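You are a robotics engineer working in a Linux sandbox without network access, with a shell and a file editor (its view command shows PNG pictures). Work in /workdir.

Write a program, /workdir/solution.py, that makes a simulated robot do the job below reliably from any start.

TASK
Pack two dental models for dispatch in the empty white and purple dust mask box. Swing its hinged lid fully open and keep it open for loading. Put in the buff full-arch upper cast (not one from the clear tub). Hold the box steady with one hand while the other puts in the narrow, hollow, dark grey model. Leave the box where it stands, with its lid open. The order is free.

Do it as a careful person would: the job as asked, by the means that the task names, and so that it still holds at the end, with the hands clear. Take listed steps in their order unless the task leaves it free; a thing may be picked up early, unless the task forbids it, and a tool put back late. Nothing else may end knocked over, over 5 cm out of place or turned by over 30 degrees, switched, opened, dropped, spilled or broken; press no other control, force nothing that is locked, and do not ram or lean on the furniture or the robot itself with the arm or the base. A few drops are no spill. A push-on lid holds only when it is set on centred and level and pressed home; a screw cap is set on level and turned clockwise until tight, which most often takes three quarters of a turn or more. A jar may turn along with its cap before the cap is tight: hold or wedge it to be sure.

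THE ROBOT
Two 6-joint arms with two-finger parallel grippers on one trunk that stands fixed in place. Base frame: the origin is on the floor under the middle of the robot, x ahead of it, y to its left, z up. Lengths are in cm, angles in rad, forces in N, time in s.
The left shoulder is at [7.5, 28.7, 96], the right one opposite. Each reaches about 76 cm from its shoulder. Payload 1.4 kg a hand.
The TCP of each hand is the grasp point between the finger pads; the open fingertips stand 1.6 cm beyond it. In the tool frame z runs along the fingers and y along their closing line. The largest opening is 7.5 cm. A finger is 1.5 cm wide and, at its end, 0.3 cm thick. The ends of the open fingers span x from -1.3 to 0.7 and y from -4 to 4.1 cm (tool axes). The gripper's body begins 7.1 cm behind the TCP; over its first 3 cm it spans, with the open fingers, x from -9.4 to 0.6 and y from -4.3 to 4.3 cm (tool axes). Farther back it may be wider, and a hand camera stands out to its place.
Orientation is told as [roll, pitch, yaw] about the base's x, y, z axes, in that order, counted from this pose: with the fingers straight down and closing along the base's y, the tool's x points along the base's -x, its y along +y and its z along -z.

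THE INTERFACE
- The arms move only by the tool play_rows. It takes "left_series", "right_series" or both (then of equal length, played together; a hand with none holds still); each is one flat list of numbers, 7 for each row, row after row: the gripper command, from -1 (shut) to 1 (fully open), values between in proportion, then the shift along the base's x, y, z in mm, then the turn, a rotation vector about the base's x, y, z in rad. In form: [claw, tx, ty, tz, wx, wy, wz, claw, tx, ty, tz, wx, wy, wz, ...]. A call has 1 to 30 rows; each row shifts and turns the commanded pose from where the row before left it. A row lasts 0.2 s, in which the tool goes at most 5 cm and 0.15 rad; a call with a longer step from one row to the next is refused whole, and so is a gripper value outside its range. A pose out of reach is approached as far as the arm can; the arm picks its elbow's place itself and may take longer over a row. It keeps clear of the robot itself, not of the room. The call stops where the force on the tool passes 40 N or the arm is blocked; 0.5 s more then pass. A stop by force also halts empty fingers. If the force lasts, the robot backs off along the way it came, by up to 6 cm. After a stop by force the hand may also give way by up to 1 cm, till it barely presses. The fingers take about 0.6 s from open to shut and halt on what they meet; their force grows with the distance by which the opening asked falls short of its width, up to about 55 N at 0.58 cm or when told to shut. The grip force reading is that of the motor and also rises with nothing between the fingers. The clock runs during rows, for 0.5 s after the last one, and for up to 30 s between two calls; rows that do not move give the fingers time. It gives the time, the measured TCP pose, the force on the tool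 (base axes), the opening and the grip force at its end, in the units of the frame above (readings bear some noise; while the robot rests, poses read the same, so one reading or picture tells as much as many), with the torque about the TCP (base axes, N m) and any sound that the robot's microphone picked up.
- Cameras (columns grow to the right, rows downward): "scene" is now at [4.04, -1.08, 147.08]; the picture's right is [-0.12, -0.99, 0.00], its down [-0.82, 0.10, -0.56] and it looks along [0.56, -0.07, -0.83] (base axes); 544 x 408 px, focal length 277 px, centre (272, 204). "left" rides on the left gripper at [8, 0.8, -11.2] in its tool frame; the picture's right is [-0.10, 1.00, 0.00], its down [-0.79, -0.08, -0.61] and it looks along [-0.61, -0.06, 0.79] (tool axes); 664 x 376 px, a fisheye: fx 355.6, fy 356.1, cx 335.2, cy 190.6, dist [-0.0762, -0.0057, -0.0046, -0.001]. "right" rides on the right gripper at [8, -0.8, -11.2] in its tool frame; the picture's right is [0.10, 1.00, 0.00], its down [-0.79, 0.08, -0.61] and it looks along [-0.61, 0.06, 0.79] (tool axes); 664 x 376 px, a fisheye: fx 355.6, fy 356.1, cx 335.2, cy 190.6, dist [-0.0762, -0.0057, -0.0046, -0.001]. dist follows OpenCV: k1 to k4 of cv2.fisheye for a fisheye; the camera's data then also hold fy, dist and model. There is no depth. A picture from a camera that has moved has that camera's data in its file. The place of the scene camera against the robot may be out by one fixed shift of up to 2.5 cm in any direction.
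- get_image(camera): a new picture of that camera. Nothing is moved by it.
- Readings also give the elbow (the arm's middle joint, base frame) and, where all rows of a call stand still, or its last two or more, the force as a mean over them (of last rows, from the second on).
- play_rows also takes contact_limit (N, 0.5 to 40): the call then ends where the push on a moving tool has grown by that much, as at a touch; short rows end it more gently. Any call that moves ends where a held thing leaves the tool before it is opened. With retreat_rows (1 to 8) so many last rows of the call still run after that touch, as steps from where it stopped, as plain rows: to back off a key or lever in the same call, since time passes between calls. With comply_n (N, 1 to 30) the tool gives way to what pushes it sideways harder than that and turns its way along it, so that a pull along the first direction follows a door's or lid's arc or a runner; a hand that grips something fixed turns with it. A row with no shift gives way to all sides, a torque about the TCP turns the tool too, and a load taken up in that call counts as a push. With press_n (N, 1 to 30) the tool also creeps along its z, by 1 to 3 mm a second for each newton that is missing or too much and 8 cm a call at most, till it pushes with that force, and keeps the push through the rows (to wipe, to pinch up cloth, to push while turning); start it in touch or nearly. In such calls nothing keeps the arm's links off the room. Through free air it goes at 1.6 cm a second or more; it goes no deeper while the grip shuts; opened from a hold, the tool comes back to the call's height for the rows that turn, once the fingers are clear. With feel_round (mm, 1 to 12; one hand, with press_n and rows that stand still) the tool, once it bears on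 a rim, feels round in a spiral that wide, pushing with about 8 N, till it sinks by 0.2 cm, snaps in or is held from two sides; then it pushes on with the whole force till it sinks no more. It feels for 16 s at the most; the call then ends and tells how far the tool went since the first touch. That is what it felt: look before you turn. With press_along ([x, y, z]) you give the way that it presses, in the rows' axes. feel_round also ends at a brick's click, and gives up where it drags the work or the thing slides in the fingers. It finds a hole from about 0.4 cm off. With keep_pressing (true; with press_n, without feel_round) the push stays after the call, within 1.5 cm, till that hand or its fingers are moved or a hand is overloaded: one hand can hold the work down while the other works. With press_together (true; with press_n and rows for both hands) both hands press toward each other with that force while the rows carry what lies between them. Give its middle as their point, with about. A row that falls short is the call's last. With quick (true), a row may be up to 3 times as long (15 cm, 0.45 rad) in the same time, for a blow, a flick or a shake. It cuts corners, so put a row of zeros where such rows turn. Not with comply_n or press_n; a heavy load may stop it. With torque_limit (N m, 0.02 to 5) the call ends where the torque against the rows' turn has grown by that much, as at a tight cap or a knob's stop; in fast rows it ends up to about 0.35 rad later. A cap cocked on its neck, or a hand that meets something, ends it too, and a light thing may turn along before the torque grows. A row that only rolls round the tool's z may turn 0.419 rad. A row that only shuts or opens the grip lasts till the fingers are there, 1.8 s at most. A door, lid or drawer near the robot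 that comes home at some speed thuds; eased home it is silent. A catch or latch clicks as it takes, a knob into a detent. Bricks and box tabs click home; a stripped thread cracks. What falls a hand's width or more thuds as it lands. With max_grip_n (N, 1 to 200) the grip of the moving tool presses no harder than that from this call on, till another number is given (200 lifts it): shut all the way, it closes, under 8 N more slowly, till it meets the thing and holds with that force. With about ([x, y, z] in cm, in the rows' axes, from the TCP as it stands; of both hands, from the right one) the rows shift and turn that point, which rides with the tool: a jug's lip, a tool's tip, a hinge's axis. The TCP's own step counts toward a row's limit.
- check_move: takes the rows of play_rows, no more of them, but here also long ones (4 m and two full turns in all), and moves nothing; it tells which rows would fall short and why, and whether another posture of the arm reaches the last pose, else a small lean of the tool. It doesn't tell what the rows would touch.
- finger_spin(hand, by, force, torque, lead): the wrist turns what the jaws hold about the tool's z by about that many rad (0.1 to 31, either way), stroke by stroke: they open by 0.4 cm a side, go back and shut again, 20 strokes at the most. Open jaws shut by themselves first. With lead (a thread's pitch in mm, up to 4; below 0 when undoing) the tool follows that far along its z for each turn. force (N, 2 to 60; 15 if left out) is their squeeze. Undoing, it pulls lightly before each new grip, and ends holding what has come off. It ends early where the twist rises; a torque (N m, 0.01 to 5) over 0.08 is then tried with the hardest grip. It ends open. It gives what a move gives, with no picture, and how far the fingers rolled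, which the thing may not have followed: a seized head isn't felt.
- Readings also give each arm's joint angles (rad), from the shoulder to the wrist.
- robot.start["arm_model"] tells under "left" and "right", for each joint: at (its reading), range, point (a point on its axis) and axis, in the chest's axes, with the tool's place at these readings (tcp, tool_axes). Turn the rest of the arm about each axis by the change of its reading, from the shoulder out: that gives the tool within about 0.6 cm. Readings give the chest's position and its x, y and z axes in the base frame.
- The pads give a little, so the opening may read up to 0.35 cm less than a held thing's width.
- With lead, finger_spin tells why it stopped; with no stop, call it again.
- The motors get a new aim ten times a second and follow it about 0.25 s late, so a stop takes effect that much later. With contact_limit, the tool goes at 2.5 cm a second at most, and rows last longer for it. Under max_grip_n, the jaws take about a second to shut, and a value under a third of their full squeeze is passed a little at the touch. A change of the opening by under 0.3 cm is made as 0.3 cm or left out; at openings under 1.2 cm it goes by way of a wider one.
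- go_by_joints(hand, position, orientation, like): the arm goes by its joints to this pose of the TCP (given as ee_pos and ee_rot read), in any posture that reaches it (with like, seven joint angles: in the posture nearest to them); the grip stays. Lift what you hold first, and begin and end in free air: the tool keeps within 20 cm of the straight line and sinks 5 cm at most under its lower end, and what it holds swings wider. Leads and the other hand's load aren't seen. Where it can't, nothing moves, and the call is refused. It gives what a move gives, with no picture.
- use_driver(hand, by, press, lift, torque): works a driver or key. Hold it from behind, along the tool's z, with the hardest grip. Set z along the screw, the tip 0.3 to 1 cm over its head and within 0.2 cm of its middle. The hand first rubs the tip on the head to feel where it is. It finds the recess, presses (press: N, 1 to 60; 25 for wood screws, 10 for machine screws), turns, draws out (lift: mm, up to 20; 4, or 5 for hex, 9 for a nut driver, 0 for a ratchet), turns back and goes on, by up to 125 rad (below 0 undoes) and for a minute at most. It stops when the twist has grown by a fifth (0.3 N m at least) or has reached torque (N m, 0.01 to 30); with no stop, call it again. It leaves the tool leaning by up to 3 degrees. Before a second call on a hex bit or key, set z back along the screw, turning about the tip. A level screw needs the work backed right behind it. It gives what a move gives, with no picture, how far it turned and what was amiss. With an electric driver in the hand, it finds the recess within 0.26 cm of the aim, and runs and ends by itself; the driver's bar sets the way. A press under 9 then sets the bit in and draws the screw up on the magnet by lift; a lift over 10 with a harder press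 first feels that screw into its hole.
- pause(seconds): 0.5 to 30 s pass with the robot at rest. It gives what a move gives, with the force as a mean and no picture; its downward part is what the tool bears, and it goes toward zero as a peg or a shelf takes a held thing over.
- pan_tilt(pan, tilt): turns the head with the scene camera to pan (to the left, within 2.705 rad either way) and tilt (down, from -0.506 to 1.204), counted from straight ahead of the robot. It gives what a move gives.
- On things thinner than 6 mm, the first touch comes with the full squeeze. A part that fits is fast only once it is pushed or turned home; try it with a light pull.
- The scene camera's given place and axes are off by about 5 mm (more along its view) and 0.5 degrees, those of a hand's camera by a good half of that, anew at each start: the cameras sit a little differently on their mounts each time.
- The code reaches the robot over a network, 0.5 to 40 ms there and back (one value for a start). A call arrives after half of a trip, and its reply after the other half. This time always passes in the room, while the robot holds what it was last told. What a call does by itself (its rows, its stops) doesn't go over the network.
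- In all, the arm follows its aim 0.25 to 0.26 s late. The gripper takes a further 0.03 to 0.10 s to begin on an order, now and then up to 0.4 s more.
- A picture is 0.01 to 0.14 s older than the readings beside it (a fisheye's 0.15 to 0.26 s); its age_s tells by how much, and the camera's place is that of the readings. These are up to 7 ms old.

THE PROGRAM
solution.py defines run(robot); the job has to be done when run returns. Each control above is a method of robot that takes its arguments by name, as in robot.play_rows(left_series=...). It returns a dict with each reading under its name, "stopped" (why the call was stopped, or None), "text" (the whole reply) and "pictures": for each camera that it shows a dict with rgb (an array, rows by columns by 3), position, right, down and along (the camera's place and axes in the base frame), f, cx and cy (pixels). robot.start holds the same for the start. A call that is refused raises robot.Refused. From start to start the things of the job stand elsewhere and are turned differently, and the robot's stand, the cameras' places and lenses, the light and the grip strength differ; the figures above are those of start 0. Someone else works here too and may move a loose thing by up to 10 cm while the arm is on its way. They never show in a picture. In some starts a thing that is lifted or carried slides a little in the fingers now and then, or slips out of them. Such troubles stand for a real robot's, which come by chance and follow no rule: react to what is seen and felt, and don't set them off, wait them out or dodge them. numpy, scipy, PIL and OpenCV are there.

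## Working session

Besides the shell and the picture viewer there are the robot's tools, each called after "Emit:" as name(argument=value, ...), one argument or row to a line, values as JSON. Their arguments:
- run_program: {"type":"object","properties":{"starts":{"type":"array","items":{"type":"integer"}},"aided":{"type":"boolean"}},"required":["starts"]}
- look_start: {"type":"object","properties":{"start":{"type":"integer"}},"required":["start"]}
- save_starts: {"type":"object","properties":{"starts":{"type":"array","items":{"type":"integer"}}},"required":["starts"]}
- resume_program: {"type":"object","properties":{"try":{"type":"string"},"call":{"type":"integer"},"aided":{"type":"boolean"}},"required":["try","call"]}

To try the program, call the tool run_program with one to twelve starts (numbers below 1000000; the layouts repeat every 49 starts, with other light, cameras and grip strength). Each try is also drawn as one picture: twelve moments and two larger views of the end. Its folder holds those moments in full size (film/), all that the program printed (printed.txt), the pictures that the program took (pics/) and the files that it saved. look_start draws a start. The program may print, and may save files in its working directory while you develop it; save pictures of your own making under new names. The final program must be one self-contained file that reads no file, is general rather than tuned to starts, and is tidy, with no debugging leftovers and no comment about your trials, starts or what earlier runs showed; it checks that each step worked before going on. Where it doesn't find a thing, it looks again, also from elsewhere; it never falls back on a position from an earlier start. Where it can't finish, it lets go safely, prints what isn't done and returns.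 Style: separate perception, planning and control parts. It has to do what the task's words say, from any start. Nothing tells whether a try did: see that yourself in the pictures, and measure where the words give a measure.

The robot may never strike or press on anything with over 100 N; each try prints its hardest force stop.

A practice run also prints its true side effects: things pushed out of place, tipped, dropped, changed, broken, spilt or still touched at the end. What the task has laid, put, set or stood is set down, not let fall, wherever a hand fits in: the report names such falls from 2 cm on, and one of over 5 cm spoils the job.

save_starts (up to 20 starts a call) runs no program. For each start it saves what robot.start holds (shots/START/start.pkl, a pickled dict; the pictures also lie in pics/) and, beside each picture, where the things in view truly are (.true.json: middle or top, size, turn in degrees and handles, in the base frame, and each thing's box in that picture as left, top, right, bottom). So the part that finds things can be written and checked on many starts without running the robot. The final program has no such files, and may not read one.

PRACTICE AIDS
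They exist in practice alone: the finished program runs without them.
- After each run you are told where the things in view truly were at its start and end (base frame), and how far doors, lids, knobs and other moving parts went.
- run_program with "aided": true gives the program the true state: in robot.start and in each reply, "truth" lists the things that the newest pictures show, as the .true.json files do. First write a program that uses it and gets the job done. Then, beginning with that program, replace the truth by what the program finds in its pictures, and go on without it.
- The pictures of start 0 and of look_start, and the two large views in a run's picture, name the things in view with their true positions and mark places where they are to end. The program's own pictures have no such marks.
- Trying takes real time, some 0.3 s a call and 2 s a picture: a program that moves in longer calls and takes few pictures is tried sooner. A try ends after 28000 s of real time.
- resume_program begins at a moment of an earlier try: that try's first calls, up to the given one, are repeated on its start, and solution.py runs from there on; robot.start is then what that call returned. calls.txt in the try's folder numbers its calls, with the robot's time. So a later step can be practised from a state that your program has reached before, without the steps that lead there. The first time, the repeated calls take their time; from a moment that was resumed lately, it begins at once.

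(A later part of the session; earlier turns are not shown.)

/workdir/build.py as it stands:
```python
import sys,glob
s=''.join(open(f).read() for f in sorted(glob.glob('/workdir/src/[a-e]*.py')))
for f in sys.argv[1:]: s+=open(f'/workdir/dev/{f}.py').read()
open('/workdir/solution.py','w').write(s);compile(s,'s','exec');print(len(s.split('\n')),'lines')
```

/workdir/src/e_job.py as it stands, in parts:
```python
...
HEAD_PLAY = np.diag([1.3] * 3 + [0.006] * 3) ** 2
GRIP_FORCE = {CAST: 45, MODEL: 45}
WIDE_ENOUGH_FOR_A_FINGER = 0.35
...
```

```bash
cd /workdir && sed -i 's/GRIP_FORCE = {CAST: 45, MODEL: 45}/GRIP_FORCE = {CAST: 45, MODEL: 18}/' src/e_job.py && python build.py hooks && cat src/c_plan.py
```

```text
2333 lines

# =====================================================================================
# Planning: poses and paths are found by search; a cost of 1 is the edge of what is sound
# =====================================================================================

AXES_LOW, AXES_HIGH = [-0.5, -1.2, -2.0], [1.6, 1.2, 2.0]
PAD_SPOT = np.array([-0.7, 0.0, 0.6])
PINCH_GAP = 2.8

# The top edges of the box: outward normal, distance from the middle, half length.
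EDGES = {"front": (np.array([0.0, -1, 0]), HALF_WIDTH, HALF_LENGTH), "hinge": (np.array([0.0, 1, 0]), HALF_WIDTH, HALF_LENGTH),
         "head": (np.array([1.0, 0, 0]), HALF_LENGTH, HALF_WIDTH), "foot": (np.array([-1.0, 0, 0]), HALF_LENGTH, HALF_WIDTH)}

# The long edges of the shut fingers: where each begins at the tip, and its direction.
TIP_CORNERS, _BEHIND = (np.array([(x, sign * thick, z) for x in (low, high) for sign in (-1, 1)])
                        for z, low, high, thick in FINGER[[0, 2]])
FINGER_LINES = unit(_BEHIND - TIP_CORNERS)


def shortfall(value, wanted, least):
    """0 where a value is as wanted, 1 where it is just bearable, and rising steeply beyond."""
    share = np.maximum((wanted - value) / (wanted - least), 0)
    return np.minimum(share, 1) ** 2 + 12 * np.maximum(share - 1, 0)


def angle_between(a, b):
    return np.arccos(np.clip((unit(a) * unit(b)).sum(-1), -1, 1))


def shifted(pose, step):
    return pose[0] + step, pose[1]


def stacked(poses):
    return np.concatenate([pose[0] for pose in poses]), np.concatenate([pose[1] for pose in poses])


def first(pose):
    return pose[0][0], pose[1][0]


def repeated(pose, count=1):
    return np.broadcast_to(pose[0], (count, 3)), np.broadcast_to(pose[1], (count, 3, 3))


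@dataclass(frozen=True)
class Move:
    """A pose at which the fingers do their work, and the straight way out from it."""
    pose: tuple
    out: np.ndarray

    def at(self, step):
        return shifted(self.pose, step * self.out)

    def on(self, frame):
        """The same move seen from outside the frame that it is given in."""
        return Move(compose(frame, self.pose), frame[1] @ self.out)


class Search:
    """Differential evolution. The trial maps rows of parameters to their costs and what they stand for."""

    def __init__(self, trial, low, high, rng, size=64, seeds=()):
        self.trial, self.low, self.high, self.rng = trial, np.array(low, float), np.array(high, float), rng
        rows = np.vstack([rng.uniform(low, high, (6 * size, len(low))), *seeds])
        costs = np.concatenate([trial(part)[0] for part in np.array_split(rows, 6)])
        best = np.argsort(costs)[:size]
        self.rows, self.costs = rows[best], costs[best]

    @property
    def cost(self):
        return float(self.costs.min())

    def advance(self, rounds, enough=0.0):
        rng, size = self.rng, len(self.rows)
        for _ in range(rounds):
            if self.cost < enough:
                break
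            leaders = self.rows[np.argsort(self.costs)[rng.integers(0, size // 6, size)]]
            one, two = self.rows[rng.integers(0, size, (2, size))]
            rows = self.rows + rng.uniform(0.3, 0.9, (size, 1)) * (leaders - self.rows + one - two)
            rows = np.where(rng.random(rows.shape) < rng.uniform(0.5, 1.0, (size, 1)), rows, self.rows)
            rows = (self.rows + np.clip(2 * rows - self.rows, 2 * self.low - self.rows, 2 * self.high - self.rows)) / 2
            costs = self.trial(rows)[0]
            better = costs < self.costs
            self.rows[better], self.costs[better] = rows[better], costs[better]
        return self

    def result(self):
        return self.trial(self.rows[[np.argmin(self.costs)]])[1](self.cost)


def best_of(searches, rounds):
    """Run the searches side by side, drop the worse half again and again, and give the winner's result."""
    while True:
        searches = sorted((search.advance(rounds) for search in searches), key=lambda search: search.cost)
        if len(searches) == 1:
            return searches[0].result()
        searches = searches[:len(searches) // 2]


@dataclass(frozen=True)
class Room:
    """What the planner knows: the box, each arm's joint biases, loose things, other clutter and resting arms."""
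    box: Box
    biases: dict
    things: dict
    clutter: Field = None
    arms: dict = None

    def without(self, shape):
        return replace(self, things={other: pose for other, pose in self.things.items() if other is not shape})

    def axes(self, side, target, angles):
        """Tool axes for lean, sway and roll as seen from the shoulder toward a target."""
        away = target - SHOULDER[side]
        return tool_axes(np.arctan2(away[..., 1], away[..., 0]), *angles.T)

    def holding(self, side, hold):
        """The room once an arm has taken up a hold of the box, if there is one."""
        if hold is None:
            return self
        return replace(self, arms={**self.arms, side: (posture(side, hold.move.on(self.box.pose).pose), hold.gap)})

    def reach(self, side, pose):
        """The joint angles for poses, and what their nearness to the arm's limits costs."""
        joints, spare = joints_for(side, pose)
        read = joints - self.biases[side]
        room = np.minimum(read - JOINT_LOW, JOINT_HIGH - read).min(-1)
        return joints, shortfall(spare, 1.5, 0.25) + shortfall(room, 0.2, 0.05)

    def distances(self, locate, lid):
        """The distances of points to each obstacle; locate gives their coordinates in any frame."""
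        point = locate((np.zeros(3), np.eye(3)))
        found = {"bench": point[2] - BENCH_Z, "walls": walls_distance(*locate(self.box.pose)),
                 "trunk": np.maximum.reduce([point[0] - TRUNK_FRONT, np.abs(point[1]) - TRUNK_HALF_WIDTH, point[2] - TRUNK_TOP]),
                 "lid": lid_distance(*locate(compose(self.box.pose, lid_pose(lid))))}
        if self.clutter:
            found["clutter"] = self.clutter(*point)
        found.update((shape, shape.field(*locate(pose))) for shape, pose in self.things.items())
        return found

    def distances_of(self, points, lid=None):
        return self.distances(lambda frame: np.moveaxis(carried(inverse(frame), points), -1, 0),
                              self.box.lid if lid is None else lid)

    def gaps(self, pose, cloud, lid=None):
        """The gaps between the balls of a cloud, at many poses, and each obstacle."""
        found = self.distances(lambda frame: coordinates(compose(inverse(frame), pose), cloud.centres),
                               self.box.lid if lid is None else lid)
        return {name: distance - cloud.radii for name, distance in found.items()}

    def arm_gap(self, side, joints, gap, lid=None):
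        """The least gap from the forearm to the room, and from the arm to the other arm, less its margin."""
        found = self.distances_of(arm_balls(arm_chain(side, joints)[1]), lid)
        least = np.min([(distance - ARM_RADII).min(1) for name, distance in found.items() if name != "trunk"], 0)
        if self.arms:
            other = arm_bulk(OTHER[side], *self.arms[OTHER[side]])
            least = np.minimum(least, apart(arm_bulk(side, joints, gap), other) - 1.0)
        return least

    def cost(self, side, pose, gap, wanted=1.0, least=0.4, cloud=None, lid=None, touch=None):
        """What poses cost for reach and closeness. touch maps an obstacle to the tool z beyond which it may be met."""
        cloud = cloud or hand_cloud(gap)
        joints, cost = self.reach(side, pose)
        gaps = self.gaps(pose, cloud, lid)
        for name, z in (touch or {}).items():
            gaps[name] = gaps[name] + 9 * (cloud.centres[:, 2] > z)
        gaps["bench"] += np.where(cloud.centres[:, 2] > 0, 0.4, 0).astype(np.float32)
        return cost + crowding(gaps, wanted, least) + shortfall(self.arm_gap(side, joints, gap, lid), wanted + 0.7, least)


def crowding(gaps, wanted, least):
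    near = np.minimum.reduce(list(gaps.values()))
    return shortfall(near.min(1), wanted, least) + 0.2 * np.maximum(least - near, 0).sum(1)


def apart(one, other):
    """The least gap between two sets of balls."""
    a, b = np.float32(one[0]), np.float32(other[0])
    squares = (a * a).sum(-1)[..., :, None] + (b * b).sum(-1)[..., None, :] - 2 * a @ transposed(b)
    return (np.sqrt(np.maximum(squares, 0)) - np.float32(one[1][:, None] + other[1])).min((-1, -2))


def over_poses(costs, count):
    """Join the costs of several poses of each of count candidates."""
    costs = costs.reshape(-1, count)
    return costs.max(0) + 0.3 * costs.mean(0)


# ---------------------------------------------------------------- free motion

def plan_path(room, side, start, goal, gap, rng, load=None):
    """Joint angles along a clear way between two postures, and its cost."""
    cloud = hand_cloud(gap, 1.5)
    cloud = cloud if load is None else cloud.joined(load)

    def clearance(joints):
        pose = pose_at(side, joints)
        near = np.minimum.reduce(list(room.gaps(pose, cloud).values()))
        return np.minimum(near.min(1), room.arm_gap(side, joints, gap)), pose[0]

    end_gaps, ends = clearance(np.array([start, goal]))

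    def judge(joints):
        gaps, places = clearance(joints.reshape(-1, 6))
        wanted = (end_gaps - 0.15 + 0.35 * np.linalg.norm(places[:, None] - ends, axis=-1)).min(1).clip(None, 2.5)
        cost = shortfall(gaps - wanted, 0, -0.15 - 0.4 * np.maximum(wanted, 0)) + shortfall(places[:, 0], 17, 12)
        cost += shortfall(joints.reshape(-1, 6)[:, 2], 0.41, 0.36)
        travel = np.linalg.norm(np.diff(places.reshape(joints.shape[:2] + (3,)), axis=1), axis=-1)
        return over_poses(cost.reshape(len(joints), -1).T, len(joints)), travel.sum(1)

    def through(knots, count):
        shares = ((np.arange(count) + 1) / count)[:, None]
        legs = knots[:, :-1, None] + shares * np.diff(knots, axis=1)[:, :, None]
        return legs.reshape(len(knots), -1, 6)

    def trial(rows, count):
        vias = np.clip(np.array([start, goal]) + rows.reshape(-1, 2, 6),
                       JOINT_LOW + room.biases[side] + 0.04, JOINT_HIGH + room.biases[side] - 0.04)
        knots = np.concatenate([np.broadcast_to(start, (len(rows), 1, 6)), vias, np.broadcast_to(goal, (len(rows), 1, 6))], 1)
        cost, travel = judge(through(knots, count))
        return cost + 0.004 * travel + 0.1 * np.abs(np.diff(knots, axis=1)).sum((1, 2)), lambda _: knots[0]

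    best = judge(through(np.array([[start, goal]]), 60))[0][0], np.array([start, goal])
    for count, scale in ((8, 0.25), (14, 0.5), (20, 0.9)):
        if best[0] < 0.3:
            break
        search = Search(lambda rows: trial(rows, count), [-scale] * 12, [scale] * 12, rng, 36,
                        [rng.normal(size=(40, 12)) * scale / 4])
        knots = search.advance(40).result()
        best = min(best, (judge(through(knots[None], 40))[0][0], knots), key=lambda pair: pair[0])
    return best[1], best[0]


def plan_look(room, side, target, distance, gap, rng, toward=None, past_box=False):
    """A pose from which the hand's camera sees a target just above the fingers, and its cost.

    With past_box, neither the walls nor the lid may come into the line of sight.
    """
    cloud = hand_cloud(gap, 1.5)

    def trial(rows):
        raised, aside, farther = rows[:, 3:].T
        axes = room.axes(side, target, rows[:, :3])
        sight = unit(np.stack([np.sin(raised - LENS_TILT), aside, np.cos(raised - LENS_TILT)], 1))
        pose = target - turned(axes, LENS + sight * distance * farther[:, None]), axes
        cost = room.cost(side, pose, gap, 3.5, 1.5, cloud) + shortfall(-turned(axes, sight)[:, 2], 0.75, 0.3)
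        cost += 2 * (farther - 1) ** 2 + 8 * (raised - 0.22) ** 2 + aside ** 2
        cost += 0.05 * (rows[:, 1:3] ** 2).sum(1) if toward is None else 0.3 * ((axes - toward) ** 2).sum((1, 2))
        if past_box:
            reaches = np.arange(1.0, 22)
            found = room.distances_of(target - turned(axes, sight)[:, None] * reaches[:, None])
            cost += shortfall(np.minimum(found["walls"], found["lid"]), 2.8, 1.0).mean(1) * 3
        return cost, lambda total: (first(pose), total)

    low, high = AXES_LOW + [0.1, -0.5, 0.8], AXES_HIGH + [0.35, 0.5, 1.7]
    return Search(trial, low, high, rng, 48).advance(40).result()


# ---------------------------------------------------------------- the lid

def edge_point(name, along):
    """Points on a top edge of the box; along runs with the box's x or y."""
    normal, distance, _ = EDGES[name]
    return normal * distance + np.abs(normal[[1, 0, 2]]) * along[:, None] + UP * (RIM + CARD)


def lean_on_edge(point, normal, axes, depth):
    """Lay the shut fingers across a level edge with their tip some depth below it, on the normal's side.

    Gives the pose, how far the touching face leans from upright over the edge, and the cost of a poor overlap.
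    """
    corners, lines = TIP_CORNERS @ transposed(axes), FINGER_LINES @ transposed(axes)
    below = (depth + turned(axes, TIP)[:, 2])[:, None] - corners[..., 2]
    runs = below / np.maximum(lines[..., 2], 0.1)
    crossings = corners + runs[..., None] * lines
    pick = np.arange(len(axes)), np.argmin(crossings @ normal, 1)
    slope = np.arctan2(-lines[pick] @ normal, lines[pick][:, 2])
    cost = shortfall(below[pick], 1.2, 0.6) + shortfall(runs[pick], 1.6, 0.9) + shortfall(runs[pick], 2.8, 4.0)
    return (point - crossings[pick], axes), slope, cost


@dataclass(frozen=True)
class Contact:
    """Shut fingers on an edge of the box (box frame): their pose, the place they touch, and how they press and let go."""
    pose: tuple
    point: np.ndarray
    press: np.ndarray
    away: np.ndarray

    def following(self, angle):
        """The pose that keeps the touched place of the lid once the lid has opened by an angle."""
        on_lid = self.point - lid_pose(0.0)[0]
        return shifted(self.pose, turned(lid_pose(angle)[1], on_lid) - on_lid)


@dataclass(frozen=True)
class Crack:
    contacts: dict
    angle: float
    cost: float


def plan_crack(room, rng):
    """Both hands squeeze the top of the shut box between them and lift the lid by friction."""
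    room = replace(room, arms=None)
    to_box = inverse(room.box.pose)

    def trial(rows, edges):
        angle = rows[:, 0]
        own = dict(zip(SIDES, (rows[:, 1:7], rows[:, 7:])))
        points = {side: edge_point(edges[side], own[side][:, 0] * (EDGES[edges[side]][2] - 0.7)) for side in SIDES}
        cost, contacts, bulks = shortfall(angle, 0.7, 0.3) * 0.5, {}, []
        for side in SIDES:
            _, depth, down = own[side][:, :3].T
            normal, point = EDGES[edges[side]][0], points[side]
            axes = to_box[1] @ room.axes(side, carried(room.box.pose, point), own[side][:, 3:])
            pose, slope, overlap = lean_on_edge(point, normal, axes, depth)
            away = normal * np.cos(slope)[:, None] + UP * np.sin(slope)[:, None]
            press = unit(points[OTHER[side]] - point)
            cost = cost + overlap + shortfall((EDGES[edges[side]][2] - 0.7) * (1 - np.abs(own[side][:, 0])), 1.0, 0.1)
            if edges[side] == "hinge":
                press = unit(press - UP * down[:, None])
                cost += shortfall(slope, 0.2, 0.0) + shortfall(angle_between(press, -away), 0.3, 0.65) + 0.3 * down ** 2
            else:
                cost += shortfall(slope, 0.27, 0.1) + shortfall(angle_between(press + 0.1 * UP, -away), 0.42, 0.75)
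                cost += shortfall(HALF_WIDTH - point[:, 1], 6.5, 3.0)
            contacts[side] = Contact(pose, point, press, away)
            lids = np.concatenate([0 * angle, angle / 2, angle])
            poses = compose(room.box.pose, stacked([shifted(contacts[side].following(share * angle), press * 0.2)
                                                    for share in (0, 0.5, 1)]))
            cost += over_poses(room.cost(side, poses, 0.0, 0.9, 0.3, hand_cloud(0.0, 1.3), lids,
                                         {"walls": -3.5, "lid": -3.5}), len(rows))
            entry = shifted(pose, 1.2 * away - 1.4 * press)
            cost += 0.5 * room.reach(side, compose(room.box.pose, entry))[1]
            bulks.append(arm_bulk(side, posture(side, poses), 0.0))
        cost += over_poses(shortfall(apart(*bulks), 3.5, 1.5), len(rows))
        return cost, lambda total: Crack({side: Contact(first(c.pose), c.point[0], c.press[0], c.away[0])
                                          for side, c in contacts.items()}, float(angle[0]), total)

    pairs = [("front", "hinge"), ("head", "foot"), ("head", "hinge"), ("foot", "hinge")]
    low, high = [0.35] + 2 * ([-1, 0.6, 0] + AXES_LOW), [0.8] + 2 * ([1, 3, 1.6] + AXES_HIGH)
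    return best_of([Search(lambda rows, edges=dict(zip(SIDES, pair[::order])): trial(rows, edges), low, high, rng)
                    for pair in pairs for order in (1, -1)], 45)


@dataclass(frozen=True)
class Stroke:
    """A fingertip's way under the lid (box frame), with the poses at which it comes in and leaves."""
    side: str
    entry: tuple
    poses: list
    leave: tuple
    angle: float
    cost: float


def under_lid(axes, spot, angle):
    """Shut fingers whose tip lies over a spot of the lid and that just touch its underside.

    Gives the pose in the box's frame, and how far the fingers would wedge against the lid's edges.
    """
    lid = lid_pose(angle)
    axes = transposed(lid[1]) @ axes
    place = np.pad(spot, ((0, 0), (0, 1))) - turned(axes, TIP)
    fingers = hand_cloud(0.0, 0.5)
    x, y, z = coordinates((place, axes), fingers.centres[fingers.centres[:, 2] > -3.6])
    beyond = np.maximum(np.maximum(np.abs(x) - HALF_LENGTH, -y - LID_DEPTH), 0)
    top = (z - 2.5 * beyond).max(1)
    wedge = (z - 0.6 * beyond).max(1) - top
    return compose(lid, (place - UP * top[:, None], axes)), wedge


def plan_stroke(room, rng):
    """One fingertip swings the lid as far toward its stop as it can."""
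    room = replace(room, arms=None)
    begin, full = room.box.lid, LID_STOP + 0.12

    def way(rows, side, count):
        shares = np.linspace(0, 1, count)[:, None]
        angles = begin + shares * (rows[:, 0] - begin)
        values = (rows[:, 1:6] + shares[..., None] * (rows[:, 6:11] - rows[:, 1:6])).reshape(-1, 5)
        axes = about(2, -room.box.yaw) @ room.axes(side, room.box.middle, values[:, 2:])
        return *under_lid(axes, values[:, :2], angles.ravel()), angles.ravel(), values[:, :2]

    def trial(rows, side):
        count = len(rows)
        poses, wedge, angles, spots = way(rows, side, 5)
        inset = np.minimum(HALF_LENGTH - np.abs(spots[:, 0]), spots[:, 1] + LID_DEPTH)
        cost = shortfall(wedge, 0.05, 1.2) + shortfall(inset, 1.9, 0.9) + shortfall(-spots[:, 1], 6.5, 3.5)
        cost += 0.002 * spots[:, 0] ** 2
        cost += room.cost(side, compose(room.box.pose, poses), 0.0, 1.0, 0.4, hand_cloud(0.0, 1.3), angles, {"lid": -3.6})
        ends = np.r_[:count, 4 * count:5 * count]
        clear = poses[0][ends] - 1.2 * lid_pose(angles[ends])[1][..., 2], poses[1][ends]
        cost = over_poses(cost, count) + 1.5 * (full - rows[:, 0]) + 0.3 * (rows[:, 0] < full - 0.08)
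        cost += over_poses(room.cost(side, compose(room.box.pose, clear), 0.0, 0.7, 0.3, hand_cloud(0.0, 1.3), angles[ends]), count)
        cost += 0.1 * ((rows[:, 6:11] - rows[:, 1:6]) ** 2 * [0.3, 0.3, 1, 1, 1]).sum(1)

        def result(total):
            steps = way(rows, side, 3 + int((rows[0, 0] - begin) / 0.07))[0]
            return Stroke(side, (clear[0][0], clear[1][0]), list(zip(*steps)), (clear[0][1], clear[1][1]), rows[0, 0], total)

        return cost, result

    low = [min(begin + 0.35, full - 0.01)] + 2 * ([-8.5, -8.5] + AXES_LOW)
    high = [full] + 2 * ([8.5, -3.5] + AXES_HIGH)
    steady = rng.uniform(low, high, (400, 11))
    steady[:, 6:] = steady[:, 1:6]
    return best_of([Search(lambda rows, side=side: trial(rows, side), low, high, rng, seeds=[half])
                    for side in SIDES for half in (steady[:200], steady[200:])], 40)


# ---------------------------------------------------------------- the models

@dataclass(frozen=True)
class Transfer:
    """A pick in the thing's frame, the thing's pose in the tool's frame, and a place in the box's frame."""
    pick: Move
    held: tuple
    width: float
    place: Move
    fall: float
    cost: float
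    row: np.ndarray


def way_out(axes, upright):
    """A direction between straight back and straight up that runs along the pads."""
    direction = UP * upright[:, None] - axes[..., 2] * (1 - upright[:, None])
    return unit(direction - axes[..., 1] * (direction * axes[..., 1]).sum(-1, keepdims=True))


def pad_margin(pose, points):
    """How far pairs of points lie inside the outline of the pads."""
    x, _, z = np.moveaxis(carried(inverse(pose), points), -1, 0)
    low, high, _ = finger_section(z)
    return np.min([FINGER[0, 0] - z, 0.75 * (x - low), high - x], axis=(0, 2))


SLIDE = 1.0
PICK_LOW, PICK_HIGH = AXES_LOW + [-1.2, -1.4, 0, 0], AXES_HIGH + [1.0, 0.8, 1, 1]
PLACE_LOW, PLACE_HIGH = AXES_LOW + [-7.5, -3.0, 0.1, 0], AXES_HIGH + [7.5, 3.0, 4.5, 1]


def picking(room, side, shape, rows):
    """Grasps of a thing: their cost, the move, the thing's pose in the hand once gripped, and its width there.

    The fingers reach down to the bench, so that a thing that slides in them is still held.
    """
    thing = room.things[shape]
    axes = room.axes(side, thing[0], rows[:, :3])
    ends = carried(thing, shape.grips)
    spans = ends[:, 1] - ends[:, 0]
    alike = axes[..., 1] @ unit(spans).T
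    index = np.minimum(rows[:, 6] * len(spans), len(spans) - 1).astype(int)
    span = spans[index] * np.sign(alike[np.arange(len(rows)), index])[:, None]
    middle = ends[index].mean(1)
    spot = PAD_SPOT + np.stack([rows[:, 3], 0 * rows[:, 3], rows[:, 4]], 1)
    pose = middle - turned(axes, spot), axes
    hand = hand_cloud(shape.gap, 1.2)
    cost = shortfall(pad_margin(pose, ends[index]), 0.8, 0.1) + shortfall(pad_margin(pose, ends[index] - SLIDE * UP), 0.15, -0.5)
    cost += shortfall(coordinates(pose, hand.centres)[2].min(1) - BENCH_Z, 0.1, -0.1)
    swing = np.cross(unit(span), axes[..., 1])
    cost += shortfall(angle_between(span, axes[..., 1]), 0.03, 0.45) + 0.08 * np.linalg.norm(middle - thing[0], axis=1)
    turn = rotation(swing)
    held = compose(inverse(pose), (middle + turned(turn, thing[0] - middle), turn @ thing[1]))
    out = way_out(axes, rows[:, 5])
    poses = stacked([shifted(pose, out * step) for step in (0, 2.0, 4.5)])
    cost += over_poses(room.cost(side, poses, shape.gap, 0.85, 0.4, hand, touch={"bench": -2.5}), len(rows))
    return cost + shortfall(out[:, 2], 0.8, 0.4), Move(pose, out), held, np.linalg.norm(span, axis=1)


def placing(room, side, shape, held, gap, rows):
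    """Ways to set a held thing down in the box: their cost, the move, and how far the thing then settles."""
    room = room.without(shape)
    centre = carried(room.box.pose, np.pad(rows[:, 3:5], ((0, 0), (0, 1))))
    axes = room.axes(side, centre, rows[:, :3])
    turn = axes @ held[1]
    centre[:, 2] += CARD + rows[:, 5] - (turn[:, 2] @ shape.skin.T).min(1)
    pose = centre - turned(axes, held[0]), axes
    out = way_out(axes, rows[:, 6])
    steps = (0, 2.0, 4.5, 8.0)
    cost = over_poses(room.cost(side, stacked([shifted(pose, out * step) for step in steps]), gap, 1.0, 0.4,
                                hand_cloud(gap, 1.1)), len(rows))
    skin = stacked([(centre + out * step, turn) for step in steps])
    gaps = room.gaps(skin, Cloud(shape.skin, np.zeros(1, np.float32)))
    gaps.pop("bench")
    x, y, z = coordinates(compose(inverse(room.box.pose), skin), shape.skin)
    gaps["walls"] = corner_distance(np.minimum(HALF_LENGTH - np.abs(x), HALF_WIDTH - np.abs(y)) - CARD, z - RIM)
    cost += over_poses(crowding(gaps, 1.0, 0.35), len(rows))
    fall = centre[:, 2] - BENCH_Z - CARD - Shape.MIDDLE
    cost += 0.15 * fall + 1.5 * shortfall(fall, 1.2, 3.8) + 0.4 * np.clip(fall - 1.2, 0, 3)
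    cost += 0.2 * (1 - turn[:, 2, 2]) + 0.8 * turn[:, 2, 1] ** 4
    return cost + shortfall(out[:, 2], 0.7, 0.4), Move(pose, out), fall


def release_gap(width):
    return min(round(2 * (width + 0.9)) / 2, FULL_GAP)


def in_frame(frame, move):
    """The first of many moves, seen from a frame."""
    return Move(first(move.pose), move.out[0]).on(inverse(frame))


def plan_transfer(room, side, shape, rng, spot=None, earlier=None):
    """A grasp of a thing together with its place in the box, near a spot along the box where one is wished.

    An earlier plan, if there is one, joins the search.
    """
    gap = release_gap(np.linalg.norm(np.diff(shape.grips[0], axis=0)))

    def trial(rows):
        pick_cost, pick, held, width = picking(room, side, shape, rows[:, :7])
        place_cost, place, fall = placing(room, side, shape, held, gap, rows[:, 7:])
        cost = pick_cost + place_cost + (0 if spot is None else 0.12 * np.abs(rows[:, 10] - spot))
        return cost, lambda total: Transfer(in_frame(room.things[shape], pick), first(held), float(width[0]),
                                            in_frame(room.box.pose, place), float(fall[0]), total, rows[0])

    def search(seeds):
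        low, high = PICK_LOW + PLACE_LOW, PICK_HIGH + PLACE_HIGH
        return Search(trial, low, high, rng, 48, [np.clip(seeds, low, high)])

    searches = []
    for low, high in ((-2.0, 0.0), (0.0, 2.0)):
        bounds = (PICK_LOW[:2] + [low] + PICK_LOW[3:], PICK_HIGH[:2] + [high] + PICK_HIGH[3:])
        grasps = Search(lambda rows: picking(room, side, shape, rows), *bounds, rng).advance(10).rows
        for _ in range(2):
            seeds = np.hstack([grasps.repeat(4, 0), rng.uniform(PLACE_LOW, PLACE_HIGH, (4 * len(grasps), 7))])
            searches.append(search(seeds))
    if earlier:
        scales = np.linspace(0, 0.25, 200)[:, None]
        searches.append(search(earlier.row + scales * rng.normal(size=(200, len(earlier.row)))))
    return best_of(searches, 50)


# ---------------------------------------------------------------- steadying the box

@dataclass(frozen=True)
class Hold:
    """A pinch of a wall, or with no gap a press on its rim (box frame)."""
    move: Move
    gap: float
    cost: float


def plan_holds(room, side, rng, needed):
    """The best pinch and presses on each free wall, best first, keeping out of a needed space (balls)."""

    def judged(name, rows, pose, gap, cost, touch):
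        pose = compose(room.box.pose, pose)
        out = way_out(pose[1], rows[:, -1]) if gap else np.broadcast_to(UP, pose[0].shape)
        poses = stacked([shifted(pose, out * step) for step in (0, 2.0, 4.0)])
        cost = cost + over_poses(room.cost(side, poses, gap, 0.9, 0.4, hand_cloud(gap, 1.1), touch=touch), len(rows))
        cost += shortfall(EDGES[name][2] * (1 - np.abs(rows[:, 0])), 2.0, 0.8)
        intrusion = np.maximum(4 - apart(arm_bulk(side, posture(side, pose), gap), needed), 0)
        return cost + 0.3 * intrusion, lambda _: Hold(in_frame(room.box.pose, Move(pose, out)), gap, float(cost[0]))

    def pinch(name, rows):
        point = edge_point(name, rows[:, 0] * EDGES[name][2]) - UP * rows[:, 1:2] - EDGES[name][0] * CARD / 2
        axes = about(2, -room.box.yaw) @ room.axes(side, carried(room.box.pose, point), rows[:, 2:5])
        askew = np.arccos(np.abs(axes[..., 1] @ EDGES[name][0]).clip(0, 1))
        cost = shortfall(askew, 0.0, 0.13) + shortfall(rows[:, 1], 1.0, 0.3)
        return judged(name, rows, (point - turned(axes, PAD_SPOT), axes), PINCH_GAP, cost, None)

    def press(name, sign, rows):
        point = edge_point(name, rows[:, 0] * EDGES[name][2]) - UP * CARD
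        axes = about(2, -room.box.yaw) @ room.axes(side, carried(room.box.pose, point), rows[:, 2:5])
        pose, slope, cost = lean_on_edge(point, sign * EDGES[name][0], axes, rows[:, 1])
        return judged(name, rows, pose, 0.0, cost + shortfall(slope, 1.0, 0.75) + 5, {"walls": -3.5})

    trials = [trial for name in ("front", "head", "foot")
              for trial in (partial(pinch, name), partial(press, name, 1), partial(press, name, -1))]
    searches = [Search(trial, [-1, 0.3] + AXES_LOW + [0], [1, 2.0] + AXES_HIGH + [1], rng, 40).advance(60) for trial in trials]
    return [search.result() for search in sorted(searches, key=lambda search: search.cost)]


@dataclass(frozen=True)
class Roles:
    """The hand that carries a thing and its plan, and how the other hand steadies the box, if it does."""
    side: str
    transfer: Transfer
    hold: Hold = None

    @property
    def cost(self):
        return self.transfer.cost + (self.hold.cost if self.hold else 0)


def plan_roles(room, shape, rng, steadied, spot=None):
    """Share out the work of putting a thing into the box."""
    best = None
    for side in sorted(SIDES, key=lambda side: np.linalg.norm(room.things[shape][0] - SHOULDER[side])):
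        alone = plan_transfer(room, side, shape, rng, spot)
        holds = [None]
        if steadied:
            needed = arm_bulk(side, posture(side, alone.place.on(room.box.pose).pose), shape.gap)
            holds = plan_holds(room, OTHER[side], rng, needed)[:4]
        for hold in holds:
            roles = Roles(side, alone, hold)
            if best and roles.cost > best.cost - 0.5:
                continue
            if hold:
                roles = Roles(side, plan_transfer(room.holding(OTHER[side], hold), side, shape, rng, spot, alone), hold)
            best = roles if best is None or roles.cost < best.cost else best
        if best.cost < 1.5:
            break
    return best
```

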